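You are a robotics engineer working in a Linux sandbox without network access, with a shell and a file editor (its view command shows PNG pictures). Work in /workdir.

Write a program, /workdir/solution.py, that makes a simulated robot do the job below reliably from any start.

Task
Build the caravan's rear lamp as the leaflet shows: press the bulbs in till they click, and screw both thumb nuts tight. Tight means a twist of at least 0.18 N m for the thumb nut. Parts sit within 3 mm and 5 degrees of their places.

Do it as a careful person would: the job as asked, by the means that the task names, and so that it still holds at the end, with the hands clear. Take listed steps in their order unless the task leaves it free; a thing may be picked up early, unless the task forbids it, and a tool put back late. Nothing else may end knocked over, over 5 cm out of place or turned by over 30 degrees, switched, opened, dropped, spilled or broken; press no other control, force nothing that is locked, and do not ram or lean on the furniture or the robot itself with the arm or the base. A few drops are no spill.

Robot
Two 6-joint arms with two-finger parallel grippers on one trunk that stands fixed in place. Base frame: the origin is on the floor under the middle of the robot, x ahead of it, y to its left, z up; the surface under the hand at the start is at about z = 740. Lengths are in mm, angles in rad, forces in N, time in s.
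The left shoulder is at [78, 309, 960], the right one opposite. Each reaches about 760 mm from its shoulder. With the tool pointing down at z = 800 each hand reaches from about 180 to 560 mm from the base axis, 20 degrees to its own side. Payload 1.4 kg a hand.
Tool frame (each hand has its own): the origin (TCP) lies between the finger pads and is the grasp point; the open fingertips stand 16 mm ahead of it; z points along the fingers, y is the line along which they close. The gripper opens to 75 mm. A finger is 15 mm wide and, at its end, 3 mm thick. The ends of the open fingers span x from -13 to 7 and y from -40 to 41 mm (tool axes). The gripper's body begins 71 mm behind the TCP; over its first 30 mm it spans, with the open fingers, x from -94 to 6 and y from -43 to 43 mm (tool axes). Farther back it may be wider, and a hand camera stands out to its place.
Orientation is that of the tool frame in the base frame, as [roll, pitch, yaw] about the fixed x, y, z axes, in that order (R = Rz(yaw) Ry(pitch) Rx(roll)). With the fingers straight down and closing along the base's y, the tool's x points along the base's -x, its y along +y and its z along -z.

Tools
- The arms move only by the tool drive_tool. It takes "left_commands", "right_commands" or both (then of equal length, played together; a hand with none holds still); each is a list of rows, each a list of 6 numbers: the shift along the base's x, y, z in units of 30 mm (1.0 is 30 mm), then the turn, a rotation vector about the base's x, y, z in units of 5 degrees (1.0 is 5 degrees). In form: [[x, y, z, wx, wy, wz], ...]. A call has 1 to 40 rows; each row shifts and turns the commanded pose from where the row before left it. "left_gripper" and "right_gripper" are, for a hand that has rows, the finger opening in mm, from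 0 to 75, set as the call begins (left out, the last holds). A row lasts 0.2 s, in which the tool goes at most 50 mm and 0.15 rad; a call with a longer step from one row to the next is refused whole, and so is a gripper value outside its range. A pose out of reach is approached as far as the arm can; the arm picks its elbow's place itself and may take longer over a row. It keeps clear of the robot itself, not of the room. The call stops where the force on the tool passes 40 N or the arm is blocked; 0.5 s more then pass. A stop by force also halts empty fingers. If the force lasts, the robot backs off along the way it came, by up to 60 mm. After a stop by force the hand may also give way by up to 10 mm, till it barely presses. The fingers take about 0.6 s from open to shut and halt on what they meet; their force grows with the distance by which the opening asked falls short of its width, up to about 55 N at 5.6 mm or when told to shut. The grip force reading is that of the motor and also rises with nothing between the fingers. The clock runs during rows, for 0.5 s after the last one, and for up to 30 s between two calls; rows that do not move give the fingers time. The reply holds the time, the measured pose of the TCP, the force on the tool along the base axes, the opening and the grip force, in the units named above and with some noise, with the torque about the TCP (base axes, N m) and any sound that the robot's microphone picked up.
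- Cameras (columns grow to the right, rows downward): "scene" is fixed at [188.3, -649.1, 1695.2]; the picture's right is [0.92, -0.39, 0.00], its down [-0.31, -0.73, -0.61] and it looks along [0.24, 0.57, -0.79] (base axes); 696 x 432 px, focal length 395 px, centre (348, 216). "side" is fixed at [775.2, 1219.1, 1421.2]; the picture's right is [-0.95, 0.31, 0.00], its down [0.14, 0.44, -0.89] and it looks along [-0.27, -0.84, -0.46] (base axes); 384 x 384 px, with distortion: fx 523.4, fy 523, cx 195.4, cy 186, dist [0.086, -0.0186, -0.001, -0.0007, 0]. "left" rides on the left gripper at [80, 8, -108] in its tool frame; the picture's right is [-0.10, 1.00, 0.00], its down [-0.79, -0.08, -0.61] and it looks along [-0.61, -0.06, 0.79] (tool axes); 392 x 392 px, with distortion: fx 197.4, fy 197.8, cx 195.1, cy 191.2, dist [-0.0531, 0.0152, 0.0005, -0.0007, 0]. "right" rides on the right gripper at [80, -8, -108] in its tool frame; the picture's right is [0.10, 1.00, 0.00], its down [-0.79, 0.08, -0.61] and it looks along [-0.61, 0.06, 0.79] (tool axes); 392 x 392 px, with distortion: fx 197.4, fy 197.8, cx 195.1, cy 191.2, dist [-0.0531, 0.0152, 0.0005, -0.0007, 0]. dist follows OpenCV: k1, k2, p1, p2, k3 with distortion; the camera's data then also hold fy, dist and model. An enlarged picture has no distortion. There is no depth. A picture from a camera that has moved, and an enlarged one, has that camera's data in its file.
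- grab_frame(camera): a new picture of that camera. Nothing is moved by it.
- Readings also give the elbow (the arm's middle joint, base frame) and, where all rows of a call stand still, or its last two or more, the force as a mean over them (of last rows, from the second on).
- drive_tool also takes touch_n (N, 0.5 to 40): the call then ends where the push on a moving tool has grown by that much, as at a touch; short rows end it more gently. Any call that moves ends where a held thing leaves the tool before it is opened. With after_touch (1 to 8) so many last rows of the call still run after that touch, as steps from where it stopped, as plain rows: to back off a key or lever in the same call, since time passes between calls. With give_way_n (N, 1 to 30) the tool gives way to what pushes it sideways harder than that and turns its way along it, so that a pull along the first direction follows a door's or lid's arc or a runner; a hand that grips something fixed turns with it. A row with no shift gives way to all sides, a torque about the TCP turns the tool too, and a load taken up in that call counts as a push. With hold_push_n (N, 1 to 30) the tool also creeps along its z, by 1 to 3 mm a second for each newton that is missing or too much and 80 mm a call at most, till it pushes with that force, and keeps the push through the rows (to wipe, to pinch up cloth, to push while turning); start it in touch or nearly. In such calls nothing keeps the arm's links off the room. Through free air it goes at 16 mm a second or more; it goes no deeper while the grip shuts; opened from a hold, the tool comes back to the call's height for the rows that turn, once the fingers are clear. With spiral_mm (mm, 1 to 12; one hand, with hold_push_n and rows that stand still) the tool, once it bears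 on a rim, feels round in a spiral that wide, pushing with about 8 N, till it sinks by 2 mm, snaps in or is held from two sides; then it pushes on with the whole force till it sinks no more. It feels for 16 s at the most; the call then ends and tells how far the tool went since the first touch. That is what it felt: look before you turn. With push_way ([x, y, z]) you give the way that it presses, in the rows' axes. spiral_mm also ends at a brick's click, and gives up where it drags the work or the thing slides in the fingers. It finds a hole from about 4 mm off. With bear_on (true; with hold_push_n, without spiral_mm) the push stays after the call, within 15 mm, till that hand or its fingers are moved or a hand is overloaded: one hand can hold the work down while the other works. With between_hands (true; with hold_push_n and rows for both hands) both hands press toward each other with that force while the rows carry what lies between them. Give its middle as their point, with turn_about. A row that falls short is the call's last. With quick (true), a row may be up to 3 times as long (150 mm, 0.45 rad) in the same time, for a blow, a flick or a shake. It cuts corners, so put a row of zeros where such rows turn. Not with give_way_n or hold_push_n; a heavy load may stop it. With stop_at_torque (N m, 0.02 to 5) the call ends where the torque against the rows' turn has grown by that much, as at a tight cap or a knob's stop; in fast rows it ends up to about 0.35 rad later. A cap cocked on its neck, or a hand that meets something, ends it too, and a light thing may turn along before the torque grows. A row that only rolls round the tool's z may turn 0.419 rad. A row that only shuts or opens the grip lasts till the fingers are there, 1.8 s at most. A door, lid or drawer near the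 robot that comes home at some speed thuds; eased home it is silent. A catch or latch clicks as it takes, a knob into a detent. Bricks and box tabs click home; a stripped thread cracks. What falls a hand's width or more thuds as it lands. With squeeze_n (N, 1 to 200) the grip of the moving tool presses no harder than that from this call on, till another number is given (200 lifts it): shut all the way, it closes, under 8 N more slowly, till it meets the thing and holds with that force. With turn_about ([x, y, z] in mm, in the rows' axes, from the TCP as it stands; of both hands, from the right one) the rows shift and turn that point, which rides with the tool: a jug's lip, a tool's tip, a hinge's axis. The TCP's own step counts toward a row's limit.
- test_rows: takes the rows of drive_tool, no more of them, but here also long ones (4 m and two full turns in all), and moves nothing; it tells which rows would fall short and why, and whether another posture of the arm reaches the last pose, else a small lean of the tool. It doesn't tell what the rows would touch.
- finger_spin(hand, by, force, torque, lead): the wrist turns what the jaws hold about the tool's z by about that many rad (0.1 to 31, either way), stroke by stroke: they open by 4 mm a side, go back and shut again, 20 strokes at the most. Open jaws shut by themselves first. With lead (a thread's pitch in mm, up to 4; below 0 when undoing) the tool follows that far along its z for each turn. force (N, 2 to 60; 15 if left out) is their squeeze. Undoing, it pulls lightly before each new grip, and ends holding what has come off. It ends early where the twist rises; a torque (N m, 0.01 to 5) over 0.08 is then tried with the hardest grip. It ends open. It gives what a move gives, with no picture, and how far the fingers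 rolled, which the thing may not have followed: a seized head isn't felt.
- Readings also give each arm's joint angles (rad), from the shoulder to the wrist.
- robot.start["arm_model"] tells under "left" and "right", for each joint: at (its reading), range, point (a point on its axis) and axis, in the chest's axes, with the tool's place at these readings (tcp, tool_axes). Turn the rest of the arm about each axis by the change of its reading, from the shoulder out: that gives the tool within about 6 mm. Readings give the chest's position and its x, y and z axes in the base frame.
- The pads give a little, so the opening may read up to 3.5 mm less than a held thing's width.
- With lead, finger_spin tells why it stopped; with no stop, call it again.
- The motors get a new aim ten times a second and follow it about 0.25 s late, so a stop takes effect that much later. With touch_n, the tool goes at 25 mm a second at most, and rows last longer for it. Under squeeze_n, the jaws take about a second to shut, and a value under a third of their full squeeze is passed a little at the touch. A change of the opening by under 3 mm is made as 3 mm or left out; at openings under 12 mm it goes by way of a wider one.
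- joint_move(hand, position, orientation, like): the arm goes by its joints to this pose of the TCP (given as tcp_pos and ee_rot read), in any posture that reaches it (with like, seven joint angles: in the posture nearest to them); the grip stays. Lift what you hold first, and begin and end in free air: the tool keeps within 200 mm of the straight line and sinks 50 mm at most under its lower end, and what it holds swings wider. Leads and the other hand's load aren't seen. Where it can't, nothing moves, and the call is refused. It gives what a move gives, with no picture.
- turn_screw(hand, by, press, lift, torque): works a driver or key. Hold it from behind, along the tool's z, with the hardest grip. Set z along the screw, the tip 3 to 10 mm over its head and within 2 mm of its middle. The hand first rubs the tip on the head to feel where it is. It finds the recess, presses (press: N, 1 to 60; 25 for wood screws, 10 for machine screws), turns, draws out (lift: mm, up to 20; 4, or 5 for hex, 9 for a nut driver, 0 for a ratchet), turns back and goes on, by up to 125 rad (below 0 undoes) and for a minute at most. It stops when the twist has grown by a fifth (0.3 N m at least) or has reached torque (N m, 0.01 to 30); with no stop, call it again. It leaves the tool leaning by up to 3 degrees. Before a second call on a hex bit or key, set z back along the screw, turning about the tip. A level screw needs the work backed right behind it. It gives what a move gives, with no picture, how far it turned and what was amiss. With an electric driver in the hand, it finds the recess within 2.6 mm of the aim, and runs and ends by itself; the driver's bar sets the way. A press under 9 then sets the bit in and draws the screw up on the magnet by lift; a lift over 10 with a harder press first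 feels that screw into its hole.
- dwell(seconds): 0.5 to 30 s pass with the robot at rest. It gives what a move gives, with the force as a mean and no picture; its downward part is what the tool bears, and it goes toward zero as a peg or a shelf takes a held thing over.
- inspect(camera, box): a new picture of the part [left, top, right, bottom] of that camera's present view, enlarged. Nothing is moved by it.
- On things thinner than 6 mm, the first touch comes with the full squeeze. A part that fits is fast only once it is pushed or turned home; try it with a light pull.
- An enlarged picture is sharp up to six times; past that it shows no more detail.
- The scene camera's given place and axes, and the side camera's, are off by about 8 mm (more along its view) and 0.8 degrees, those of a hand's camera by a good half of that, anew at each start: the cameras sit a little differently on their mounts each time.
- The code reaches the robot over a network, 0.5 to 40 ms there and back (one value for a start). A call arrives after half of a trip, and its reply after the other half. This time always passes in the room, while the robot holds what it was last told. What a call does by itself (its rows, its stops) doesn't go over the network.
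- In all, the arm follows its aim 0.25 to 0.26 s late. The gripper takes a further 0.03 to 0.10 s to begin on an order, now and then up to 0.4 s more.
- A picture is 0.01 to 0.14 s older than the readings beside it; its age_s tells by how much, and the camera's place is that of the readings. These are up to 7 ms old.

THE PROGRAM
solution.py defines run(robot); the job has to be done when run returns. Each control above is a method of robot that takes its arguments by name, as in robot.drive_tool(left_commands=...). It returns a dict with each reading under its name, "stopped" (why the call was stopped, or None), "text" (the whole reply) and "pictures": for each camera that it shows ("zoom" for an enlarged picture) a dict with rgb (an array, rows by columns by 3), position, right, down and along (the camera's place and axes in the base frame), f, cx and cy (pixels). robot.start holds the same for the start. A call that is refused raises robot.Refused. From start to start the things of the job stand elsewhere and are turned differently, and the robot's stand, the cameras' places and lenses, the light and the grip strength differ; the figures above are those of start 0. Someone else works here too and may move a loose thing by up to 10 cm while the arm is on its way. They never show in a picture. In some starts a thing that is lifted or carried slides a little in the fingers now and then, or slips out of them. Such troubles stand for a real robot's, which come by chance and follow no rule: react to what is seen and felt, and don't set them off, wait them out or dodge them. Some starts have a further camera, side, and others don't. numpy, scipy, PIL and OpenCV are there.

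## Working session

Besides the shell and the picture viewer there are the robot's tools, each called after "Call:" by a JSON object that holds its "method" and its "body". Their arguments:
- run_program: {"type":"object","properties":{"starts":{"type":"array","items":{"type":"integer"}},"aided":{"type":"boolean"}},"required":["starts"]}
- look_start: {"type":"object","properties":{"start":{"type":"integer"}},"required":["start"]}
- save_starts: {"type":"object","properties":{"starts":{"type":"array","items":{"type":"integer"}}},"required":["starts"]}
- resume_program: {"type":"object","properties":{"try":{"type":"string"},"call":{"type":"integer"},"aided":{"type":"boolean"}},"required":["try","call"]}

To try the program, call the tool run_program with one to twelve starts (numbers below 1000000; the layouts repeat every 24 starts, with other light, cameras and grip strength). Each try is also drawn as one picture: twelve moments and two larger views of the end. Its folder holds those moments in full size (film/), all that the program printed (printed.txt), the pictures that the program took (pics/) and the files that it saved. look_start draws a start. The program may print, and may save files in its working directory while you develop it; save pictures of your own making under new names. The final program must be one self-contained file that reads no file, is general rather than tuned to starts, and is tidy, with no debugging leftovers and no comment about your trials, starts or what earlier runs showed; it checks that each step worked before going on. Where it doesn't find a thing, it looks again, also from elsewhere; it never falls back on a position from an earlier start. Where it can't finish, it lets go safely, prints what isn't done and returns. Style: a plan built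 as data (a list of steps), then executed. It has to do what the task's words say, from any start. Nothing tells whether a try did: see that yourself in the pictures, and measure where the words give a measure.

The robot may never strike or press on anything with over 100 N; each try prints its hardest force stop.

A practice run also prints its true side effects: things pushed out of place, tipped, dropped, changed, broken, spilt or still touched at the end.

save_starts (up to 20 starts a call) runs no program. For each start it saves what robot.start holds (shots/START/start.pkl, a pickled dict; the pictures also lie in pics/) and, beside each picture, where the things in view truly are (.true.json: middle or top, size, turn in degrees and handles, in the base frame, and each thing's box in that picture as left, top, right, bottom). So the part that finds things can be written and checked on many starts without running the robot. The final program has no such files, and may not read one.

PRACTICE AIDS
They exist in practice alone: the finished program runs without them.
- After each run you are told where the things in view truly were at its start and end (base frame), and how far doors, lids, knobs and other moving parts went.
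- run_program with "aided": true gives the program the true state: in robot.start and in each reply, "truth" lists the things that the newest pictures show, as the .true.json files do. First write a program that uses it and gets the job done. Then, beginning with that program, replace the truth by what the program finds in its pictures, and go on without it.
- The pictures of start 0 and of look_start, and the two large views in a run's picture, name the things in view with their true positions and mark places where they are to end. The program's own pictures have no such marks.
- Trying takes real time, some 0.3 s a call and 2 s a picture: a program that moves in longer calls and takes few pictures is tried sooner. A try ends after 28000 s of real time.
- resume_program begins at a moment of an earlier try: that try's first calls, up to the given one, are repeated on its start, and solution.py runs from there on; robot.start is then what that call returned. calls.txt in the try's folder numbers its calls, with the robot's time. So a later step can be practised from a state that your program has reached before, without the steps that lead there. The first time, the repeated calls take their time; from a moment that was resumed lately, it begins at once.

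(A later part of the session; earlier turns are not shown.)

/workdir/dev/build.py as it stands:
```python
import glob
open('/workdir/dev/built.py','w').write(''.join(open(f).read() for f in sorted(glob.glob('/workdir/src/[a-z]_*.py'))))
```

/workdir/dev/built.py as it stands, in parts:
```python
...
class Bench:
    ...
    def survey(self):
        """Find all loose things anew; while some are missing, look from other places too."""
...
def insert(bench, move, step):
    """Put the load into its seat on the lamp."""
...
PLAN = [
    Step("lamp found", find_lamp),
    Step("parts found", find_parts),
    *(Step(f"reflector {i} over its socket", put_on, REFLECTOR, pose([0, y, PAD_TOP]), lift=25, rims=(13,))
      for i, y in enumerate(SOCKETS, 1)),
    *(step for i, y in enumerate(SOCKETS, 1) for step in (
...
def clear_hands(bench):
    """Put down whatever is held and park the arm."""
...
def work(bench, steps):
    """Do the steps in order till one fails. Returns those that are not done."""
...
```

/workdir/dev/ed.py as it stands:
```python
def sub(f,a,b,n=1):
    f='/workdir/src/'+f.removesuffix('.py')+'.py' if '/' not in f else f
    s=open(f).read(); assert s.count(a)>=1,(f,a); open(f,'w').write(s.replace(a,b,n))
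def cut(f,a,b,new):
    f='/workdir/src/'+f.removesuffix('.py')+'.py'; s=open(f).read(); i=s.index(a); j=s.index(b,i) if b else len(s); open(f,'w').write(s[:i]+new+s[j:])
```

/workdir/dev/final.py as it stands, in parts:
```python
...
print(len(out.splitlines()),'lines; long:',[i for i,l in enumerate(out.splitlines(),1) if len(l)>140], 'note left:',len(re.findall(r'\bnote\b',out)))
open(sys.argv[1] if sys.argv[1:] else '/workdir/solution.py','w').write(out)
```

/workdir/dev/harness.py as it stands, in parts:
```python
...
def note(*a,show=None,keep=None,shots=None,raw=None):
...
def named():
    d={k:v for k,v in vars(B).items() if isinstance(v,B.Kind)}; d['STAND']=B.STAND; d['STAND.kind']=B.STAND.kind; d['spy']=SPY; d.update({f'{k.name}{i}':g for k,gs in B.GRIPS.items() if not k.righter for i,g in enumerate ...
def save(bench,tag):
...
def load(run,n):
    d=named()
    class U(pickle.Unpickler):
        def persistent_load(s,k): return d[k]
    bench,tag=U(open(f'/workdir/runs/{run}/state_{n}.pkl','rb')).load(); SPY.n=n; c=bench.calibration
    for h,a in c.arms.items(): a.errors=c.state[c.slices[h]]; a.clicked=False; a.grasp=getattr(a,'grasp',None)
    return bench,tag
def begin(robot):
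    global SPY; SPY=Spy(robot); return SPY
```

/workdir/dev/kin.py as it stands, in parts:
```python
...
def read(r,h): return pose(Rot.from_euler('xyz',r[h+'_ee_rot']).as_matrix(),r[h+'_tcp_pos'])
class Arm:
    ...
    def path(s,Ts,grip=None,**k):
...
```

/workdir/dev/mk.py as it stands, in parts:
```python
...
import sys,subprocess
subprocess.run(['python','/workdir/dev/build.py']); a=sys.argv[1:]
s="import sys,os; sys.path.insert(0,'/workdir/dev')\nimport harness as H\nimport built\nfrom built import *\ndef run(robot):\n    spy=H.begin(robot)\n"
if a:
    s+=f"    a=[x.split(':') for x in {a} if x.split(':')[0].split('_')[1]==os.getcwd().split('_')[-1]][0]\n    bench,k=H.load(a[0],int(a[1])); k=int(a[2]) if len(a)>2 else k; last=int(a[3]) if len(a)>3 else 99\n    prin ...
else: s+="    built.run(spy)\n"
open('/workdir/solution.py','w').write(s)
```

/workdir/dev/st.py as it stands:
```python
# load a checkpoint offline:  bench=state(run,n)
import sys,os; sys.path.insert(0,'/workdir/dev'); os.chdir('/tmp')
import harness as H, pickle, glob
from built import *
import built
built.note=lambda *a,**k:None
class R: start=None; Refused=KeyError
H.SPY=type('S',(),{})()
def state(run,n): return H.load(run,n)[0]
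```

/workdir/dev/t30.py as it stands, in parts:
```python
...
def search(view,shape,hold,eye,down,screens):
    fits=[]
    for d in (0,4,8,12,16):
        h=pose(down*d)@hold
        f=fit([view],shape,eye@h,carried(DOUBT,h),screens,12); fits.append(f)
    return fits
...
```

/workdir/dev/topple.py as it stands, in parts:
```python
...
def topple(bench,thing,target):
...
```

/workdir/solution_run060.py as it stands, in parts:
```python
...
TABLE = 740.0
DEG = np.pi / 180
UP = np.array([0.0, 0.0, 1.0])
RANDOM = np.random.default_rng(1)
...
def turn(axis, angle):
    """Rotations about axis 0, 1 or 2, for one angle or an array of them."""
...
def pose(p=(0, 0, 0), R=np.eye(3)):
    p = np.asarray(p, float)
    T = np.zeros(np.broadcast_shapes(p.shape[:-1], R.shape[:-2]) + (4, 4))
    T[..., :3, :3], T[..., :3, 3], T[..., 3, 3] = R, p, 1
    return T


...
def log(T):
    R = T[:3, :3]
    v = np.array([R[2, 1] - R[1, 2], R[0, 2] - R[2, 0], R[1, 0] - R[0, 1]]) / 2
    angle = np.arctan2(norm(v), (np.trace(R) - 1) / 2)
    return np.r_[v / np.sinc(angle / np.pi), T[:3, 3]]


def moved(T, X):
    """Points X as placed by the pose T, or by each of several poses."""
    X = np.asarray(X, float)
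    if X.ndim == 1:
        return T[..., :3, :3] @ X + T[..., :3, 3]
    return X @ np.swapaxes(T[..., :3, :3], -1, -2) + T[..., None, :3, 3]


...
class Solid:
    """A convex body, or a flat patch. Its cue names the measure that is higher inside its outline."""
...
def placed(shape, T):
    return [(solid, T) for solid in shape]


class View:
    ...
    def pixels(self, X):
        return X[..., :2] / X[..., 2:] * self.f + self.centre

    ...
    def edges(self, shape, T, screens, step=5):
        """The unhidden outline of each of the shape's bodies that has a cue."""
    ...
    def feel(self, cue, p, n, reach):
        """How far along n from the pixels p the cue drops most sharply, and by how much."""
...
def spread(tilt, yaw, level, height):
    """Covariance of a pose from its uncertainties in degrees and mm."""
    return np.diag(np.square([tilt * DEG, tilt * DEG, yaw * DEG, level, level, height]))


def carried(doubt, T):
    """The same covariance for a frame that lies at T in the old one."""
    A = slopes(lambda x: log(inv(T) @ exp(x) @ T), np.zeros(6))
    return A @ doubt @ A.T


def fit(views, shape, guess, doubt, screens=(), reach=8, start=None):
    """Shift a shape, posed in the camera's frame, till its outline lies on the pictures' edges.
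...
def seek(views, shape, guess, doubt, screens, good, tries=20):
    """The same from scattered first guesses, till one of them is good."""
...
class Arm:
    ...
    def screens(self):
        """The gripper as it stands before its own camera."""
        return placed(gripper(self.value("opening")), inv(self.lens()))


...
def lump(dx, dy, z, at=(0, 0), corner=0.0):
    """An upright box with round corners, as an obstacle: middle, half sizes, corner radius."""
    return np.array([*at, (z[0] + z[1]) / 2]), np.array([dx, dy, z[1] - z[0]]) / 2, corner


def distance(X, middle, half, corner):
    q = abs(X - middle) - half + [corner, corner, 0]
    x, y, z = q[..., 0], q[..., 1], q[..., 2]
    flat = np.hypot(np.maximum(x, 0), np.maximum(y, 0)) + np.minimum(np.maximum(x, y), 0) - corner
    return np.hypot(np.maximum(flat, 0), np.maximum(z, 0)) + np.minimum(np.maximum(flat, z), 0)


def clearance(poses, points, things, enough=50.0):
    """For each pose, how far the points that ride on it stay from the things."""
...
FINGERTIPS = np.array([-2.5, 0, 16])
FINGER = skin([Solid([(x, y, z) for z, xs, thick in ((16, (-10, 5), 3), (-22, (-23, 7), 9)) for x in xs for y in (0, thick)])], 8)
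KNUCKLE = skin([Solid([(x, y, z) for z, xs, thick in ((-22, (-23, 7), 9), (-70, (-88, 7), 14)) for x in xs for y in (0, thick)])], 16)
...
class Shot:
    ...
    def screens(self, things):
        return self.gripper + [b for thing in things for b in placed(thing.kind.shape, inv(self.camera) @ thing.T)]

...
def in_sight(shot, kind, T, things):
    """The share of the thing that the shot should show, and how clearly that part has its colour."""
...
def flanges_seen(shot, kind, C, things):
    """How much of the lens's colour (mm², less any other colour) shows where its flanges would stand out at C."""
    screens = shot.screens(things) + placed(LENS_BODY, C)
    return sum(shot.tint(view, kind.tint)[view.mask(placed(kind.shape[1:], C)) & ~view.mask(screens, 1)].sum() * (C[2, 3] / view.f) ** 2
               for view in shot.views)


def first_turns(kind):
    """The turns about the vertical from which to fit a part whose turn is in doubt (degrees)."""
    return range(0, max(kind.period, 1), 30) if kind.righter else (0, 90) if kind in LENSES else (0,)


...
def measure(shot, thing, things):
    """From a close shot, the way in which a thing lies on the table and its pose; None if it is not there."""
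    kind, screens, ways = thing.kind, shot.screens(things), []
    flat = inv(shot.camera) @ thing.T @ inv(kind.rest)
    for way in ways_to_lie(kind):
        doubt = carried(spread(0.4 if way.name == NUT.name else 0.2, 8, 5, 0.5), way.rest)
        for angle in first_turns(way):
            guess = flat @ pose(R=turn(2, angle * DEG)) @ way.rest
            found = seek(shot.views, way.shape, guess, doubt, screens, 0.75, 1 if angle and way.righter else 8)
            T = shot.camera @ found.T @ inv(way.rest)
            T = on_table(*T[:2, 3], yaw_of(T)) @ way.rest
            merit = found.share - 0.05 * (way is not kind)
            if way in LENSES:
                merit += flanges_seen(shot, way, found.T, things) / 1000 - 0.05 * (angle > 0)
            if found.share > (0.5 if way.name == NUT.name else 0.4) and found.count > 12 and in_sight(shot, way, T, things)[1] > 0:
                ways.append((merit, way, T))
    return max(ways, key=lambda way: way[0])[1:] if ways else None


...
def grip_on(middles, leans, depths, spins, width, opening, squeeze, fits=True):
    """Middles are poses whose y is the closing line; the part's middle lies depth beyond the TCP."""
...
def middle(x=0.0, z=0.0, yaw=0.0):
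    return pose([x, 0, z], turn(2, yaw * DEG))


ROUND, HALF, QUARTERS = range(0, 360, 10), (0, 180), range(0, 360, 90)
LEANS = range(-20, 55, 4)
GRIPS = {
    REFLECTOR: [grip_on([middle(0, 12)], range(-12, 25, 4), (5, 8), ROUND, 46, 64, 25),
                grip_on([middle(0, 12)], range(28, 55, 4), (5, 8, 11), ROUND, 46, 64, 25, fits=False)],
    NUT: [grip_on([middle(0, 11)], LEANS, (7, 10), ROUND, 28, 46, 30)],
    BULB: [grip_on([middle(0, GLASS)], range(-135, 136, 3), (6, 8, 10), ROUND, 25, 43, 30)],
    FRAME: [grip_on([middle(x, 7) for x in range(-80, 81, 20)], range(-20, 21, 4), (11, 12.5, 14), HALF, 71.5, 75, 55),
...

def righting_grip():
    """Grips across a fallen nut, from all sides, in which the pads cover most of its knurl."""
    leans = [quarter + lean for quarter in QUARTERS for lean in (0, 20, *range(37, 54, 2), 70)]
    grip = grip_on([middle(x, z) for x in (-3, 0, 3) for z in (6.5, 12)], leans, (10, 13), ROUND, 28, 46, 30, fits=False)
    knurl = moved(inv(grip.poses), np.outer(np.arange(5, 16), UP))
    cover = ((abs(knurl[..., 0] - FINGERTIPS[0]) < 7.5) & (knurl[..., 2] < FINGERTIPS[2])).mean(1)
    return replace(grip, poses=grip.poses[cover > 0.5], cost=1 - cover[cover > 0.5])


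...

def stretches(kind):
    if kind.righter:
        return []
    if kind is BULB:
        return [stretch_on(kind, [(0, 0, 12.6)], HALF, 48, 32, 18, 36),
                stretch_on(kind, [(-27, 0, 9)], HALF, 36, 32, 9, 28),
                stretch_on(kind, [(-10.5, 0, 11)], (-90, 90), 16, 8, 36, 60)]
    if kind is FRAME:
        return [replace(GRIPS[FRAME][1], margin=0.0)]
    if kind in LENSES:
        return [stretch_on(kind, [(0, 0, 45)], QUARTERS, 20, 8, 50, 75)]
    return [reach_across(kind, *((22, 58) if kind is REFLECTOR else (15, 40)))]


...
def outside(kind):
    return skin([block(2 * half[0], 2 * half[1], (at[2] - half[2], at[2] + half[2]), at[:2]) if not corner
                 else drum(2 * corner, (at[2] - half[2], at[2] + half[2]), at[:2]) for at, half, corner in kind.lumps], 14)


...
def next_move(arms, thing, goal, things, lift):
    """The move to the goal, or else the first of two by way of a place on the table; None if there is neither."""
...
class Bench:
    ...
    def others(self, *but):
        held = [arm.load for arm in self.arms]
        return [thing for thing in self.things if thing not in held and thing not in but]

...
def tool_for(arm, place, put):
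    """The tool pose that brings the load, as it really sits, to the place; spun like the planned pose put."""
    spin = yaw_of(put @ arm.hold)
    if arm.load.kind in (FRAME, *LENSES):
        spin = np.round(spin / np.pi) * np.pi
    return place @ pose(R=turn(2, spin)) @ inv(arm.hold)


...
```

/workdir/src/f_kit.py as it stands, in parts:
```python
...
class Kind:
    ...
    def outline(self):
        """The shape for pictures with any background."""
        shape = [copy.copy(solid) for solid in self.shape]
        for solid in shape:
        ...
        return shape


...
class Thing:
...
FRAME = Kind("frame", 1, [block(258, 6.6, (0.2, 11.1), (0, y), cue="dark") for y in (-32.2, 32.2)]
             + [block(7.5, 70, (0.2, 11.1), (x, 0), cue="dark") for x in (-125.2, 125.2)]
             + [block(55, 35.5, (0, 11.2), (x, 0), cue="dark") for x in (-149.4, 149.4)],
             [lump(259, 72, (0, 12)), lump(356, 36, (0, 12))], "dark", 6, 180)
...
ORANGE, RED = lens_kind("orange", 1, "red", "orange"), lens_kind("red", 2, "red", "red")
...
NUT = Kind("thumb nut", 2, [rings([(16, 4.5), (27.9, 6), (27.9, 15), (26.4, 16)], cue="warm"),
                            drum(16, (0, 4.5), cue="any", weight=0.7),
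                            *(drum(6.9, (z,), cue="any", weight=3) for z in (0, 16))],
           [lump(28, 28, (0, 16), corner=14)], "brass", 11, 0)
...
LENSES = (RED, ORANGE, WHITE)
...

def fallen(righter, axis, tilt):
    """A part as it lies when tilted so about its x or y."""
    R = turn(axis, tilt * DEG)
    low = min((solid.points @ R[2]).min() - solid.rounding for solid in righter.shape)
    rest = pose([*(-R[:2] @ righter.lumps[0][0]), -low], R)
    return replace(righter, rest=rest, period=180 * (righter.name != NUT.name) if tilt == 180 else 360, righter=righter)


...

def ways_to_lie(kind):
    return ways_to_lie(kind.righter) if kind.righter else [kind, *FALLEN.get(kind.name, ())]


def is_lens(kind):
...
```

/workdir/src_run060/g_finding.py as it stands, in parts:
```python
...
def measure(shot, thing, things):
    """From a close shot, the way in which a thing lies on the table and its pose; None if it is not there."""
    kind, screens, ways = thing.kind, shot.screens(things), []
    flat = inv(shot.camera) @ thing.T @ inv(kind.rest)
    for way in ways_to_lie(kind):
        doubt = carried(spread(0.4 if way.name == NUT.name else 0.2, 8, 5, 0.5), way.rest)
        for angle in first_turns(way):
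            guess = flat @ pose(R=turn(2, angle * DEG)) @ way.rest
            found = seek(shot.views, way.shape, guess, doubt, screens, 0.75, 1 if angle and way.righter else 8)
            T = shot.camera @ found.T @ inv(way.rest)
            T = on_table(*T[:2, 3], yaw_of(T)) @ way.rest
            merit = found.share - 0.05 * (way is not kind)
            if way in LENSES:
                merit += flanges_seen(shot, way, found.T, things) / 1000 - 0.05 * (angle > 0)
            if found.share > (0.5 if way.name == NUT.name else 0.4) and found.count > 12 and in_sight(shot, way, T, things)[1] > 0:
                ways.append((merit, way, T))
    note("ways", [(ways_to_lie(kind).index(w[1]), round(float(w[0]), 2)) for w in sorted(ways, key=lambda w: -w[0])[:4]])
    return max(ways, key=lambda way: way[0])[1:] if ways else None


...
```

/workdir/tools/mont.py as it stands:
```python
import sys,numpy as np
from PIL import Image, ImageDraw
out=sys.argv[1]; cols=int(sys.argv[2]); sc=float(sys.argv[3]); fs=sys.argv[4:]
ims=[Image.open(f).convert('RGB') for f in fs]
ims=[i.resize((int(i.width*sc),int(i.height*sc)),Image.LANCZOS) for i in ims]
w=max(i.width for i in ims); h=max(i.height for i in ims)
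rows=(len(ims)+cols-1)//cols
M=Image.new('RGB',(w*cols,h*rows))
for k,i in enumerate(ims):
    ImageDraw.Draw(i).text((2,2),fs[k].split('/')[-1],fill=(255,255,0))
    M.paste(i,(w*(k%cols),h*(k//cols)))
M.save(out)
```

```bash
cd /workdir && cat > /tmp/e2.py <<'EOF'
from ed import *
cut('f_kit','def fallen(','def ways_to_lie','''def fallen(kind, axis, tilt, righter):
    """A part as it lies when tilted so about its x or y."""
    R = turn(axis, tilt * DEG)
    low = min((solid.points @ R[2]).min() - solid.rounding for solid in kind.shape)
    rest = pose([*(-R[:2] @ kind.lumps[0][0]), -low], R)
    return replace(kind, rest=rest, period=kind.period if tilt == 180 else 360, righter=righter)


def falls(kind, axis, tilt, other_tilt):
    """The ways in which a part may have fallen: upside down, and on either of two sides."""
    side = fallen(kind, axis, tilt, kind)
    return [fallen(kind, axis, 180, side), side, fallen(kind, 1, other_tilt, kind)]


FALLEN = {NUT: falls(NUT, 1, 90, 45), **{lens: falls(lens, 0, 94.4, 90) for lens in LENSES}}


''')
sub('f_kit','FALLEN.get(kind.name, ())','FALLEN.get(kind, ())')
cut('h_grasps','def righting_grip','def stretches','''def nut_righting_grip():
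    """Grips across a fallen nut, from all sides, in which the pads cover most of its knurl."""
    grip = grip_on([middle(x, z) for x in (-3, 0, 3) for z in (6.5, 12)], ALL_SIDES, (10, 13), ROUND, 28, 46, 30, fits=False)
    knurl = moved(inv(grip.poses), np.outer(np.arange(5, 16), UP))
    cover = ((abs(knurl[..., 0] - FINGERTIPS[0]) < 7.5) & (knurl[..., 2] < FINGERTIPS[2])).mean(1)
    return replace(grip, poses=grip.poses[cover > 0.5], cost=1 - cover[cover > 0.5])


def lens_righting_grip():
    """Grips across a fallen lens, from all sides, in which the fingers stay off its flanges."""
    grip = grip_on([middle(0, 36, yaw) for yaw in (0, 90)], ALL_SIDES, (0, 5), HALF, 56, 75, 25, fits=False)
    fingers = moved(grip.poses, np.vstack([FINGER, KNUCKLE]) + [0, 28, 0])
    free = distance(fingers, *lump(56, 70, (0, 4))).min(1) > 2 - 9 * (abs(grip.poses[:, 0, 1]) > 0.5)
    return replace(grip, poses=grip.poses[free], cost=np.zeros(free.sum()))


for upright, ways in FALLEN.items():
    GRIPS.update(dict.fromkeys(ways, [nut_righting_grip() if upright is NUT else lens_righting_grip()]))


''')
sub('h_grasps','''LEANS = range(-20, 55, 4)
''','''LEANS = range(-20, 55, 4)
ALL_SIDES = [quarter + lean for quarter in QUARTERS for lean in (0, 20, *range(37, 54, 2), 70)]
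''')
sub('g_finding','''    return range(0, max(kind.period, 1), 30) if kind.righter else (0, 90) if kind in LENSES else (0,)
''','''    if is_lens(kind):
        return range(0, max(kind.period, 180), 90)
    return range(0, max(kind.period, 1), 30) if kind.righter else (0,)
''')
sub('g_finding','''            if way in LENSES:
                merit +=''','''            if is_lens(way):
                merit +=''')
sub('j_hands','if arm.load.kind in (FRAME, *LENSES):','if arm.load.kind is FRAME or is_lens(arm.load.kind):')
sub('/workdir/dev/harness.py',"d.update({f'fallen{i}':k for i,k in enumerate(B.FALLEN_NUTS)})","d.update({f'fallen{i}':k for i,k in enumerate(sum(B.FALLEN.values(),[]))})")
EOF
PYTHONPATH=dev python /tmp/e2.py && python dev/build.py && cat > /tmp/t1.py <<'EOF'
exec(open('/workdir/dev/st.py').read())
for k in FALLEN[RED]+FALLEN[NUT]: print(k.period, k.rest[:3,3], k.rest[:3,2])
g=GRIPS[FALLEN[RED][0]][0]; print(len(g.poses))
for T in g.poses[::2]:
    print(int(abs(T[0,1])>.5), end=':'); print(int(round(np.degrees(np.arctan2(T[0,2]+T[1,2],-T[2,2])))), end=' ')
EOF
python /tmp/t1.py
```

```text
90 [ 0.   0.  57.6] [ 0. -0. -1.]
360 [ 0.  28.9 32. ] [ 0.  -1.  -0.1]
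360 [-29.    0.   27.8] [1. 0. 0.]
0 [-0.  0. 16.] [ 0.  0. -1.]
360 [-8.   0.  13.9] [1. 0. 0.]
360 [-5.7  0.   5.7] [0.7 0.  0.7]
159
0:0 0:20 0:37 0:39 0:41 0:43 0:45 0:47 0:49 0:51 0:53 0:70 0:90 0:110 0:127 0:137 0:141 0:160 0:180 0:-110 0:-90 0:-70 0:-53 0:-51 0:-49 0:-47 0:-45 0:-43 0:-41 0:-39 0:-37 0:-20 1:0 1:20 1:37 1:39 1:41 1:43 1:45 1:47 1:49 1:51 1:53 1:70 1:90 1:110 1:127 1:129 1:131 1:133 1:135 1:137 1:139 1:141 1:143 1:160 1:180 1:-160 1:-143 1:-141 1:-139 1:-137 1:-135 1:-133 1:-131 1:-129 1:-127 1:-110 1:-90 1:-70 1:-53 1:-51 1:-49 1:-47 1:-45 1:-43 1:-41 1:-39 1:-37 1:-20 
```

```bash
cd /workdir && cat > /tmp/e3.py <<'EOF'
from ed import *
cut('h_grasps','def lens_righting_grip','for upright, ways','''def lens_righting_grip():
    """Grips across a fallen lens, from all sides but those from which the fingers would close on its flanges."""
    grip = grip_on([middle(0, 36, yaw) for yaw in (0, 90)], ALL_SIDES, (0, 5), HALF, 56, 75, 25, fits=False)
    free = (abs(grip.poses[:, 0, 1]) > 0.5) | (grip.poses[:, 2, 2] < 0.1)
    return replace(grip, poses=grip.poses[free], cost=np.zeros(free.sum()))


''')
EOF
PYTHONPATH=dev python /tmp/e3.py && python dev/build.py && cat > /tmp/t2.py <<'EOF'
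exec(open('/workdir/dev/st.py').read())
import time
for run in ('059_start96','058_start80','057_start76'):
    n=sorted(int(f.split('_')[-1][:-4]) for f in glob.glob(f'/workdir/runs/{run}/state_*.pkl'))
    for m in n:
        b,k=H.load(run,m)
        if k==14: break
    print(run,m,k)
    lens=[t for t in b.things if t.kind is ORANGE][0]
    for trial in range(6):
        way=FALLEN[ORANGE][trial%3]
        P=pose([RANDOM.uniform(250,620),RANDOM.uniform(-450,450),TABLE],turn(2,RANDOM.uniform(0,7)))@way.rest
        while clearance(P[None],outside(way),b.others(lens))[0]<5: P=pose([RANDOM.uniform(250,620),RANDOM.uniform(-450,450),TABLE],turn(2,RANDOM.uniform(0,7)))@way.rest
        lens.kind,lens.T=way,P; out=[]; t0=time.time()
        for _ in range(6):
            if not lens.kind.righter: break
            mv=next_move(b.arms,lens,None,b.things,25)
            if mv is None: out.append(None); break
            out.append((round(float(mv.merit),1),mv.rights,int(np.degrees(np.arccos(-(lens.T@mv.take)[2,2]))),int(np.degrees(np.arccos(-(mv.place@mv.put)[2,2])))))
            lens.T=mv.place
            if mv.rights: lens.kind=lens.kind.righter
        print(trial%3,P[:2,3],out,round(time.time()-t0,1))
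EOF
python /tmp/t2.py
```

```text
059_start96 606 14
0 [439.4 405.4] [(1.8, True, 50, 34), (2.1, True, 55, 39)] 0.2
1 [ 263.8 -377.1] [(2.5, True, 41, 53)] 0.1
2 [397.3 375.6] [(2.5, True, 45, 45)] 0.1
0 [311.8 -68.1] [(1.9, True, 40, 44), (2.3, True, 47, 47)] 0.2
1 [244.1 101.5] [(2.6, True, 41, 53)] 0.1
2 [289.5 -14.7] [(2.3, True, 50, 39)] 0.1
058_start80 693 14
0 [286.1 437.5] [(1.8, True, 36, 48), (1.7, True, 55, 39)] 0.2
1 [ 324.2 -182.9] [(2.1, True, 41, 53)] 0.1
2 [ 304.7 -399.4] [(1.8, True, 42, 47)] 0.1
0 [283.3 -92.7] [(1.7, True, 37, 48), (2.3, True, 47, 47)] 0.2
1 [336.1 160.6] [(1.8, False, 40, 40), (2.2, True, 49, 45)] 0.2
2 [ 482.9 -275. ] [(2.7, True, 36, 53)] 0.1
057_start76 644 14
0 [ 616.3 -301.8] [(1.8, True, 49, 36), (2.7, True, 43, 51)] 0.2
1 [446.4 441.7] [(1.9, False, 4, 4), (2.5, True, 47, 47)] 0.1
2 [ 345.9 -197.1] [(1.9, True, 36, 53)] 0.1
0 [251.6   9.9] [(1.7, True, 45, 40), (2.8, True, 47, 46)] 0.2
1 [370.8 290.4] [(1.9, True, 49, 45)] 0.1
2 [592.2 388.9] [None] 0.2
```

```bash
cd /workdir && cat > /tmp/t3.py <<'EOF'
# upright lenses in old close looks: margin of the upright way over the fallen ways
exec(open('/workdir/dev/st.py').read())
import time
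last=[None]
built.note=lambda *a,**k: last.__setitem__(0,a[1])
K={k.name:k for k in LENSES}; res=[]; t0=time.time()
for f in sorted(sum([glob.glob(f'/workdir/runs/{r}*/o/*_look.pkl') for r in sys.argv[1:]],[])):
    name,(shot,g,T)=pickle.load(open(f,'rb'))
    if 'lens' not in name: continue
    t=Thing(ways_to_lie(K[name])[g],T); r=measure(shot,t,[]); w=last[0]
    up=max([s for i,s in w if i==0],default=-1); fa=max([s for i,s in w if i],default=-1)
    res.append(up-fa)
    if up-fa<0.2: print(f.split('/')[3],f[-13:-9],name,w)
print(len(res),np.percentile(res,[0,5,25,50]).round(2).tolist(),time.time()-t0)
EOF
timeout 560 python /tmp/t3.py 058 059
```

```text
058_start82 0575 orange lens []
058_start89 0883 white lens []
059_start94 0966 white lens [(0, 0.74), (3, 0.56), (1, 0.32), (1, 0.29)]
059_start97 0736 red lens [(0, 0.73), (3, 0.56), (1, 0.44), (1, 0.28)]
77 [0.0, 0.22, 0.33, 0.36] 73.02174401283264
```

```bash
cd /workdir && cat > dev/mk_topple.py <<'EOF'
# dev stub: resume at a checkpoint, topple the lenses, then go on with the plan
import sys,subprocess
subprocess.run(['python','/workdir/dev/build.py']); a=sys.argv[1:]
open('/workdir/solution.py','w').write(f'''import sys,os; sys.path.insert(0,'/workdir/dev')
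import harness as H
import built
from built import *
import topple as TP
def run(robot):
    spy=H.begin(robot)
    a=[x.split(':') for x in {a} if x.split(':')[0].split('_')[1]==os.getcwd().split('_')[-1]][0]
    bench,k=H.load(a[0],int(a[1]))
    for i,ways in enumerate(a[2].split(',')):
        for w in ways:
            try:
                t=sorted([t for t in bench.things if is_lens(t.kind) and not t.fitted and (w=='1')==bool(t.kind.righter) and (w!='1' or t.kind is ways_to_lie(t.kind)[2])],key=lambda t:norm(t.T[:2,3]-[350,0]))[0]
                TP.topple(bench,t,ways_to_lie(t.kind)[int(w)]); H.note('TOPPLED',t.kind.name,w,ways_to_lie(t.kind).index(t.kind),t.T[:3,3])
            except Exception as e:
                H.note('TROUBLE topple',repr(e)); clear_hands(bench); bench.survey()
    clear_hands(bench); bench.survey(); H.note('CHECK',bench,k)
    print('undone',len(work(bench,PLAN[k:18]))); clear_hands(bench)
''')
EOF
python dev/mk_topple.py 059_start96:606:21,3,2,3
```

```text
(no output)
```

Call:
{"method": "resume_program", "body": {"try": "059_start96", "call": 606}}

```text
start 96: the program ran to its end; ended at 1641 s after 410 calls; force stops 0; side effects: none; picture: runs/061_start96/film.png
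truly, at the start (base frame, mm): lamp reflector middle [647.0, 442.0, 751.0], turned -9.0 degrees; orange lens middle [373.0, -143.0, 769.0], turned -35.0 degrees; lamp reflector middle [539.0, 493.0, 751.0], turned -49.0 degrees; red lens middle [347.0, 253.0, 769.0], turned 174.0 degrees; lamp reflector middle [432.0, -240.0, 751.0], turned 173.0 degrees; white lens middle [459.0, 268.0, 769.0], turned 157.0 degrees; lamp reflector middle [569.0, -275.0, 751.0], turned -87.0 degrees; red lens middle [660.0, -311.0, 769.0], turned -58.0 degrees; lens frame middle [669.0, -37.0, 746.0], turned -94.0 degrees; light bulb middle [655.0, -400.0, 751.0], turned -30.0 degrees; light bulb middle [547.0, -526.0, 751.0], turned -63.0 degrees; light bulb middle [492.0, -278.0, 751.0], turned -134.0 degrees; light bulb middle [379.0, -306.0, 751.0], turned -179.0 degrees; thumb nut middle [582.0, 305.0, 748.0], turned -55.0 degrees; thumb nut middle [687.0, 301.0, 748.0], turned 67.0 degrees; bulb holder middle [540.0, -405.0, 748.0], turned -90.0 degrees
truly, at the end (base frame, mm): lamp reflector middle [494.0, 31.0, 776.0], turned -79.0 degrees; orange lens middle [495.0, 93.0, 789.0], turned -90.0 degrees; lamp reflector middle [494.0, 93.0, 776.0], turned -56.0 degrees; red lens middle [495.0, 31.0, 789.0], turned 90.0 degrees; lamp reflector middle [495.0, -30.0, 776.0], turned -101.0 degrees; white lens middle [495.0, -31.0, 789.0], turned -90.0 degrees; lamp reflector middle [494.0, -93.0, 776.0], turned 101.0 degrees; red lens middle [495.0, -93.0, 789.0], turned -90.0 degrees; lens frame middle [669.0, -37.0, 746.0], turned -94.0 degrees; light bulb middle [495.0, -31.0, 788.0], turned -171.0 degrees; light bulb middle [495.0, -93.0, 788.0], turned -88.0 degrees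; light bulb middle [495.0, 93.0, 788.0], turned -169.0 degrees; light bulb middle [495.0, 31.0, 788.0], turned -169.0 degrees; thumb nut middle [582.0, 305.0, 748.0], turned -55.0 degrees; thumb nut middle [687.0, 301.0, 748.0], turned 67.0 degrees; bulb holder middle [540.0, -405.0, 748.0], turned -90.0 degrees
undone 0
```

```bash
cd /workdir; tools/lg 061_start96 "TROUBLE|STOPPED|HEARD|TOPPLE|ways|move|gripped|INSERT [1-9]|survey|set down|SLID" 130
```

```text
#606 0s TOPPLE orange lens 2.71
#609 924s ways [(3, 0.51), (1, 0.35), (3, 0.32), (3, -0.0)]
#609 924s TOPPLE orange lens -9.00
#612 930s ways [(0, 0.72), (3, 0.48), (0, 0.4), (1, 0.36)]
#612 930s TOPPLE orange lens 2.71
#615 934s ways [(0, 0.72), (3, 0.51), (0, 0.43), (3, 0.34)]
#622 950s gripped 55.60 20.60
#629 964s set down [ 1.4 -1.8 -1.7]
#635 969s ways [(2, 0.96), (0, 0.84), (0, 0.72), (3, 0.62)]
#635 969s TOPPLED orange lens 2 2 [297.2 -83.8 772. ]
#635 969s TOPPLE orange lens 2.80
#639 983s ways [(2, 0.65), (3, 0.62), (0, 0.57), (1, 0.38)]
#643 993s gripped 55.60 21.40
#650 1009s set down [-0.1  1.  -0.3]
#656 1014s ways [(1, 1.19), (0, 0.95), (0, 0.9), (3, 0.84)]
#656 1014s TOPPLED orange lens 1 1 [271.8 409.  797.6]
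#656 1014s TOPPLE red lens 2.08
#659 1022s ways [(0, 0.77), (3, 0.62), (1, 0.37), (3, 0.31)]
#666 1038s gripped 55.60 20.80
#674 1055s set down [0.2 1.5 1.6]
#680 1060s ways [(3, 0.98), (3, 0.75), (0, 0.7), (2, 0.59)]
#680 1060s TOPPLED red lens 3 3 [536.  419.  767.8]
#680 1060s TOPPLE white lens 2.80
#683 1069s ways [(0, 0.82), (3, 0.52), (0, 0.45), (1, 0.35)]
#688 1081s gripped 55.60 20.90
#695 1094s set down [-0.3  1.3 -1.6]
#701 1099s ways [(2, 0.81), (0, 0.78), (0, 0.63), (3, 0.58)]
#701 1099s TOPPLED white lens 2 2 [283.7 152.5 772. ]
#701 1099s TOPPLE red lens -9.00
#705 1110s ways [(0, 0.85), (2, 0.62), (0, 0.61), (1, 0.48)]
#712 1127s gripped 55.60 21.50
#719 1140s set down [-0.7  1.  -1.1]
#723 1144s TOPPLE red lens 2.80
#726 1150s ways [(0, 0.86), (3, 0.64), (0, 0.58), (1, 0.47)]
#730 1159s gripped 55.60 26.80
#737 1174s set down [ 0.   3.  -0.6]
#743 1179s ways [(3, 0.96), (3, 0.79), (0, 0.69), (0, 0.64)]
#743 1179s TOPPLED red lens 3 3 [ 346.8 -135.3  767.8]
#793 1230s survey []
#793 1230s move orange lens [265.  376.7 772. ] 2.37 left False 75 47.40 47.00
#796 1246s ways [(1, 1.0), (0, 0.88), (3, 0.77), (3, 0.73)]
#796 1246s move orange lens [272.9 409.2 797.6] 1.73 left False 75 39.00 46.60
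#799 1254s ways [(1, 1.22), (0, 0.95), (0, 0.9), (3, 0.71)]
#803 1262s gripped 55.60 20.90
#810 1276s set down [-0.9 -0.8  0.3]
#814 1280s move orange lens [391.1 302.7 772. ] 2.43 left False 75 45.40 49.00
#817 1286s ways [(2, 0.99), (0, 0.8), (2, 0.55), (3, 0.55)]
#822 1297s gripped 55.60 21.30
#829 1310s set down [-0.8 -0.   0.5]
#833 1315s move orange lens [394.8 446.6 740. ] 2.60 left True 75 4.00 4.00
#836 1321s ways [(0, 0.81), (3, 0.48), (2, 0.47), (3, 0.44)]
#840 1330s gripped 55.60 21.40
#860 1356s move red lens [517.6 440.3 740. ] 2.47 left True 75 16.00 16.00
#863 1361s ways [(3, 0.93), (0, 0.59), (3, 0.39), (1, 0.25)]
#863 1361s move red lens [536.5 417.2 767.8] 2.78 left False 75 43.00 47.00
#866 1366s ways [(3, 0.91), (0, 0.6), (1, 0.45), (1, 0.42)]
#872 1380s gripped 55.60 20.80
#879 1392s set down [-1.5 -0.3 -2. ]
#883 1397s move red lens [334.2 394.8 740. ] 2.47 left True 75 16.00 16.00
#887 1407s ways [(0, 0.86), (3, 0.62), (1, 0.45), (3, 0.32)]
#891 1416s gripped 55.60 20.50
#911 1445s move white lens [292.2 177.5 740. ] 2.74 left False 75 0.00 0.00
#914 1449s ways [(2, 0.81), (0, 0.53), (3, 0.43), (1, 0.42)]
#914 1449s move white lens [283.5 152.7 772. ] 2.80 left False 75 43.40 51.00
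#917 1461s ways [(2, 0.8), (0, 0.73), (0, 0.65), (1, 0.56)]
#921 1470s gripped 55.60 21.20
#928 1485s set down [-0.1 -0.4  3. ]
#932 1489s move white lens [424.2 373.9 740. ] 2.30 left True 75 28.00 28.00
#935 1495s ways [(0, 0.9), (3, 0.69), (3, 0.34), (1, 0.3)]
#941 1508s gripped 55.60 21.70
#962 1538s move red lens [ 337.3 -106.7  740. ] 2.58 right True 75 4.00 4.00
#966 1549s ways [(3, 0.62), (0, 0.6), (3, 0.5), (3, 0.46)]
#966 1549s move red lens [ 346.8 -134.8  767.8] 2.80 right False 75 37.00 53.00
#969 1558s ways [(3, 0.96), (3, 0.8), (0, 0.7), (0, 0.65)]
#973 1566s gripped 55.60 20.70
#980 1581s set down [ 1.  -1.2 -0.5]
#984 1585s move red lens [ 459.7 -301.6  740. ] 2.58 right True 75 4.00 4.00
#987 1589s ways [(0, 0.84), (3, 0.45), (2, 0.42), (1, 0.4)]
#994 1605s gripped 55.60 20.70
```

```bash
cd /workdir && O=runs/061_start96/o; python tools/mont.py /tmp/m.png 4 0.9 $O/0609_look.png $O/0612_look.png $O/0639_look.png $O/0701_look.png $O/0917_look.png $O/0966_look.png $O/0796_look.png $O/0635_look.png; tools/lg 061_start96 "^#609|^#612|^#966" 140
```

```text
#609 924s ways [(3, 0.51), (1, 0.35), (3, 0.32), (3, -0.0)]
#609 924s look orange lens (3, array([15.7, 23.3, 27.8]))
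#609 924s TOPPLE orange lens -9.00
#609 924s travel 2 3.00 [25.  17.8]
#612 930s ways [(0, 0.72), (3, 0.48), (0, 0.4), (1, 0.36)]
#612 930s look orange lens (0, array([-15.7, -23.5, -27.8]))
#612 930s TOPPLE orange lens 2.71
#612 930s travel 1 1.86 [14.3 24.4]
#966 1549s ways [(3, 0.62), (0, 0.6), (3, 0.5), (3, 0.46)]
#966 1549s look red lens (3, array([  9.5, -28.1,  27.8]))
#966 1549s move red lens [ 346.8 -134.8  767.8] 2.80 right False 75 37.00 53.00
#966 1549s travel 4 3.00 [33.9 20.7]
```

View /tmp/m.png

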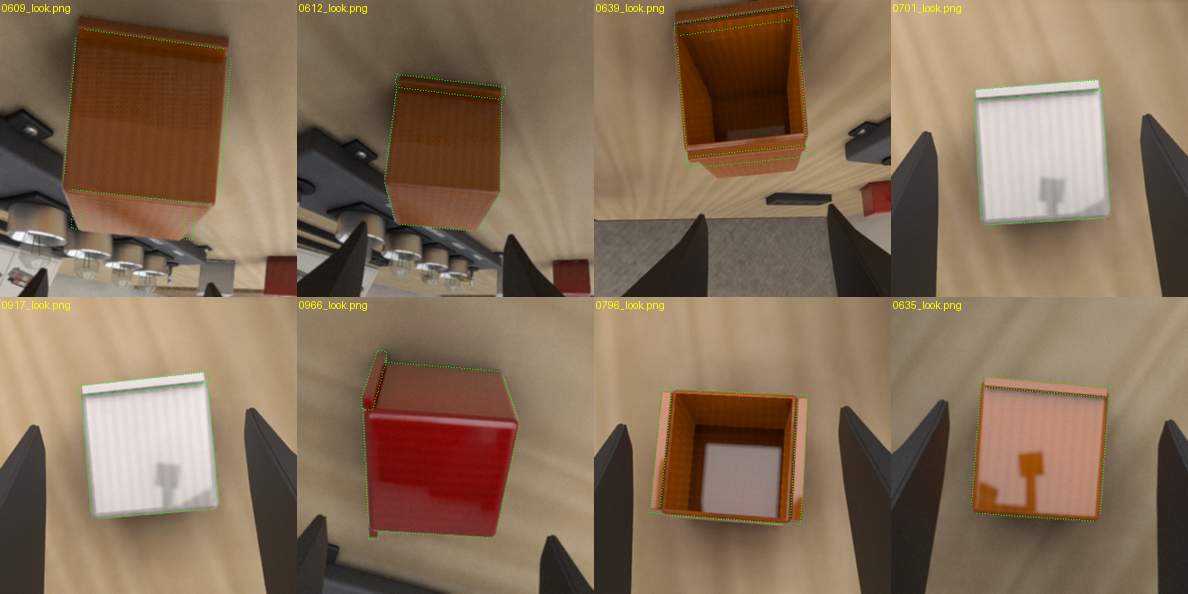

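```bash
cd /workdir && cat > /tmp/t4.py <<'EOF'
exec(open('/workdir/dev/st.py').read())
import re
K={k.name:k for k in LENSES}
MOUTH=Solid([(x,y,0) for x in (-25.5,25.5) for y in (-25.5,25.5)],cue='any')
def feats(shot,way,C):
    scr=shot.screens([]); out=[]
    f=fit(shot.views,way.outline,C,carried(spread(0.2,1,0.7,0.5),way.rest),scr,3); out.append(f.share)
    v=shot.views[0]; sh=way.outline+[MOUTH]; ev=[0,0,0,0]
    for s,X,n in v.edges(sh,f.T,scr,3):
        if s is sh[0]: continue
        miss,c=v.feel('any',v.pixels(X),n,3); ok=np.clip((c-1)/3,0,1)*(abs(miss)<1.5); mm=3*X[:,2]/v.f
        j=2*(s is MOUTH); ev[j]+=(ok*mm).sum(); ev[j+1]+=((1-ok)*mm).sum()
    return out+ev
data=[]
for run in sys.argv[1:]:
  for f in sorted(glob.glob(f'/workdir/runs/{run}*/o/*_look.pkl')):
    name,(shot,g,T)=pickle.load(open(f,'rb'))
    if 'lens' not in name: continue
    n=int(f[-13:-9]); true=0
    if run>='061':
        m=re.search(rf'#{n} \d+s ways \[\((\d)',open(os.path.dirname(f)+'/../log.txt').read()); true=int(m[1]) if m and (run,n)!=('061',609) else 0
    W=ways_to_lie(K[name]); kind=W[g]; flat=inv(shot.camera)@T@inv(kind.rest); rows=[]; scr=shot.screens([])
    for i,way in enumerate(W):
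        doubt=carried(spread(0.2,8,5,0.5),way.rest)
        for a in first_turns(way):
            fd=seek(shot.views,way.shape,flat@pose(R=turn(2,a*DEG))@way.rest,doubt,scr,0.75,1 if a and way.righter else 8)
            rows.append([i,a,fd.share,flanges_seen(shot,way,fd.T,[])]+feats(shot,way,fd.T))
    data.append((f.split('/')[3]+':'+str(n),name,g,true,np.array(rows)))
pickle.dump(data,open('/tmp/lens_'+sys.argv[1]+'.pkl','wb'))
EOF
(python /tmp/t4.py 061 &  python /tmp/t4.py 058 059; wait) && cat > /tmp/t5.py <<'EOF'
import pickle,glob,numpy as np
D=sum([pickle.load(open(f,'rb')) for f in sorted(glob.glob('/tmp/lens_*.pkl'))],[])
D=[d for d in D if d[4][:,2].max()>0.45]
V={'now':lambda r:r[:,2]+r[:,3]/1000,'any':lambda r:r[:,4]+r[:,3]/1000,'both':lambda r:(r[:,2]+r[:,4])/2+r[:,3]/1000,
 'fl':lambda r:r[:,2]+r[:,3]/1000+(r[:,5]-r[:,6])/1000,'fl+mouth':lambda r:r[:,2]+r[:,3]/1000+(r[:,5]-r[:,6]+r[:,7]-r[:,8])/1000,
 'any+fl':lambda r:r[:,4]+r[:,3]/1000+(r[:,5]-r[:,6])/1000,'500':lambda r:r[:,2]+r[:,3]/500,'any500':lambda r:r[:,4]+r[:,3]/500,'sum':lambda r:r[:,2]+r[:,4]+r[:,3]/1000}
for k,v in V.items():
    m=[]
    for tag,name,g,true,r in D:
        s=np.where(r[:,2]>0.4,v(r),-1); m.append((round(float(s[r[:,0]==true].max()-s[r[:,0]!=true].max()),2),tag[-4:],true))
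    print(k,'UP',[x[:2] for x in sorted(m) if x[2]==0][:4],'FALLEN',[x[:2] for x in sorted(m) if x[2]][:5])
EOF
python /tmp/t5.py
```

```text
now UP [(0.07, ':736'), (0.08, ':966'), (0.12, ':615'), (0.14, ':659')] FALLEN [(-0.07, ':639'), (-0.02, ':701'), (0.02, ':635'), (0.02, ':917'), (0.09, ':817')]
any UP [(0.1, ':966'), (0.13, ':625'), (0.13, ':832'), (0.14, ':585')] FALLEN [(0.03, ':639'), (0.04, ':917'), (0.05, ':635'), (0.06, ':701'), (0.07, ':817')]
both UP [(0.09, ':966'), (0.15, ':736'), (0.16, ':585'), (0.16, ':705')] FALLEN [(-0.02, ':639'), (0.02, ':701'), (0.04, ':635'), (0.04, ':917'), (0.08, ':817')]
fl UP [(0.1, ':736'), (0.13, ':966'), (0.15, ':615'), (0.16, ':705')] FALLEN [(0.0, ':639'), (0.0, ':701'), (0.12, ':635'), (0.12, ':917'), (0.16, ':966')]
fl+mouth UP [(0.1, ':736'), (0.13, ':966'), (0.15, ':615'), (0.18, ':659')] FALLEN [(-0.01, ':639'), (0.0, ':701'), (0.12, ':635'), (0.12, ':917'), (0.16, ':966')]
any+fl UP [(0.16, ':966'), (0.18, ':585'), (0.18, ':705'), (0.19, ':625')] FALLEN [(0.07, ':639'), (0.08, ':701'), (0.13, ':917'), (0.14, ':635'), (0.15, ':680')]
500 UP [(0.1, ':736'), (0.1, ':966'), (0.14, ':836'), (0.16, ':705')] FALLEN [(-0.17, ':701'), (-0.14, ':917'), (0.04, ':635'), (0.12, ':817'), (0.13, ':966')]
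any500 UP [(0.12, ':966'), (0.18, ':705'), (0.19, ':836'), (0.19, ':987')] FALLEN [(-0.1, ':701'), (0.0, ':917'), (0.06, ':635'), (0.11, ':817'), (0.13, ':680')]
sum UP [(0.16, ':609'), (0.17, ':966'), (0.22, ':585'), (0.23, ':935')] FALLEN [(-0.25, ':639'), (-0.04, ':796'), (0.01, ':656'), (0.05, ':917'), (0.06, ':635')]
```

```bash
cd /workdir && cat >> /tmp/t5.py <<'EOF'
print('quarter margins (upright)')
for k,v in V.items():
    m=[]
    for tag,name,g,true,r in D:
        if true or r[:2,2].max()<0.45: continue
        ref=np.argmax(sum(f(r)[:2] for f in V.values())); s=v(r)[:2]; m.append((round(float(s[ref]-s[1-ref]),2),tag[-6:],int(ref)))
    print(k,sorted(m)[:4],np.median([x[0] for x in m]))
EOF
python /tmp/t5.py | tail -10
```

```text
quarter margins (upright)
now [(0.02, '82:709', 0), (0.14, '89:861', 0), (0.23, '96:713', 0), (0.23, '96:726', 0)] 0.55
any [(0.01, '82:709', 0), (0.13, '89:861', 0), (0.17, '97:634', 0), (0.18, '96:726', 0)] 0.435
both [(0.01, '82:709', 0), (0.14, '89:861', 0), (0.21, '96:726', 0), (0.22, '97:634', 0)] 0.49
fl [(0.03, '82:709', 0), (0.16, '89:861', 0), (0.26, '83:694', 0), (0.29, '96:726', 0)] 0.58
fl+mouth [(0.03, '82:709', 0), (0.16, '89:861', 0), (0.26, '83:694', 0), (0.29, '96:726', 0)] 0.58
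any+fl [(0.02, '82:709', 0), (0.14, '89:861', 0), (0.24, '96:726', 0), (0.25, '83:694', 0)] 0.46
500 [(0.03, '82:709', 0), (0.18, '89:861', 0), (0.29, '96:726', 0), (0.41, '83:713', 0)] 0.79
any500 [(0.02, '82:709', 0), (0.17, '89:861', 0), (0.24, '96:726', 0), (0.35, '83:713', 0)] 0.7
sum [(0.02, '82:709', 0), (0.15, '96:713', 0), (0.21, '97:634', 0), (0.23, '89:861', 0)] 0.725
```

```bash
cd /workdir && cat > /tmp/e4.py <<'EOF'
from ed import *
sub('g_finding','''def first_turns(kind):''','''def lens_merit(shot, kind, C, things):
    """How well a lens at C explains the shot; it is mostly the flanges that tell one way to lie from another."""
    screens, doubt = shot.screens(things), carried(spread(0.2, 1, 0.7, 0.5), kind.rest)
    whole = fit(shot.views, kind.outline, C, doubt, screens, 3)
    flanges = fit(shot.views, kind.outline[1:], whole.T, doubt * 1e-4, screens + placed(kind.shape[:1], whole.T), 3)
    return whole.share + flanges_seen(shot, kind, C, things) / 1000 + (2 * flanges.share - 1) * flanges.count / 600


def first_turns(kind):''')
cut('g_finding','            merit = found.share - 0.05','    note("ways"','''            if found.share > (0.5 if way.name == NUT.name else 0.4) and found.count > 12 and in_sight(shot, way, T, things)[1] > 0:
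                merit = lens_merit(shot, way, found.T, things) if is_lens(way) else found.share
                ways.append((merit - 0.05 * (way is not kind or is_lens(way) and angle > 0), way, T))
''')
EOF
PYTHONPATH=dev python /tmp/e4.py && python dev/build.py && cat > /tmp/t3.py <<'EOF'
exec(open('/workdir/dev/st.py').read())
import time,re
last=[None]
built.note=lambda *a,**k: last.__setitem__(0,a[1])
K={k.name:k for k in LENSES}; res=[]; t0=time.time()
for f in sorted(sum([glob.glob(f'/workdir/runs/{r}*/o/*_look.pkl') for r in sys.argv[1:]],[])):
    name,(shot,g,T)=pickle.load(open(f,'rb'))
    if 'lens' not in name: continue
    n=int(f[-13:-9]); true=0; run=f.split('/')[3]
    if run>='061':
        m=re.search(rf'#{n} \d+s ways \[\((\d)',open(os.path.dirname(f)+'/../log.txt').read()); true=int(m[1]) if m and (run[:3],n)!=('061',609) else 0
    t=Thing(ways_to_lie(K[name])[g],T); r=measure(shot,t,[]); w=last[0]
    d=max([s for i,s in w if i==true],default=-1)-max([s for i,s in w if i!=true],default=-1)
    res.append(d)
    turned=r and true==0==g and abs(log(inv(T)@r[1])[2])>0.5
    if d<0.15 or turned: print(run,n,name,g,true,w,turned)
print(len(res),np.percentile(res,[0,5,25,50]).round(2).tolist(),time.time()-t0)
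EOF
(python /tmp/t3.py 061 059 056 > /tmp/a.txt &  python /tmp/t3.py 058 057 052 > /tmp/b.txt; wait); cat /tmp/a.txt /tmp/b.txt
```

```text
056_start63 628 red lens 0 0 [(2, 0.5), (0, 0.42), (0, 0.41), (3, 0.34)] False
98 [-0.08, 0.19, 0.29, 0.36] 114.4466860294342
052_start18 589 orange lens 0 0 [(0, 1.07), (0, 0.72), (2, 0.5), (1, 0.49)] True
052_start20 607 orange lens 0 0 [] None
057_start75 535 orange lens 0 0 [] None
057_start79 672 red lens 0 0 [(0, 1.12), (0, 0.48), (1, 0.18)] True
058_start82 575 orange lens 0 0 [] None
058_start89 883 white lens 0 0 [] None
120 [0.0, 0.19, 0.29, 0.37] 142.3051106929779
```

```bash
cd /workdir && python tools/mont.py /tmp/m.png 4 0.9 runs/056_start63/o/0628_look.png runs/052_start18/o/0589_look.png runs/057_start79/o/0672_look.png runs/058_start82/o/0709_look.png; tools/lg 056_start63 "^#6(2[5-9]|3[0-9]) " 150 | head -12; tools/lg 052_start18 "^#589" 140;  tools/lg 057_start79 "^#672" 140
```

```text
#625 980s placed orange lens 0.80 191 [-0.1 -1.2 -0.1]
#625 980s CHECKPOINT 15
#625 980s move red lens [ 303.2 -313.2  740. ] 2.80 right False 75 0.00 0.00
#625 980s travel 3 3.00 [43.6 25.4]
#628 987s ways [(0, 0.84), (0, 0.35)]
#628 987s look red lens (0, array([-0.1, -2.9,  0. ]))
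#631 992s settle [ 0.7 -0.4 -1.1] 2.40 [  2.  -11.6   9.4  -5.    0.   -2.3]
#631 992s reached [ 0.6 -0.4 -1.1]
#632 994s gripped 55.50 20.50
#635 996s load red lens 0.80 136 [ 0.5  0.6 -0.2 -0.3  0.6  0.5] 0.49 0.85
#635 996s travel 1 15.00 [50. 45.]
#637 1001s load red lens 0.82 125 [-0.2 -0.8  0.4  0.5 -0.   2.1] 0.25 0.82
#589 901s ways [(0, 0.88), (0, 0.67)]
#589 901s look orange lens (0, array([-1., -4.,  0.]))
#589 901s move orange lens [ 467.1 -245.5  740. ] 2.80 right False 75 0.00 0.00
#589 901s travel 2 1.31 [29.4 25.8]
#672 1106s ways [(0, 0.96), (0, 0.59)]
#672 1106s look red lens (0, array([4.3, 6.4, 0. ]))
#672 1106s move red lens [ 608.4 -568.5  740. ] 2.34 right False 75 44.00 44.00
#672 1106s travel 1 3.00 [38.6 25. ]
```

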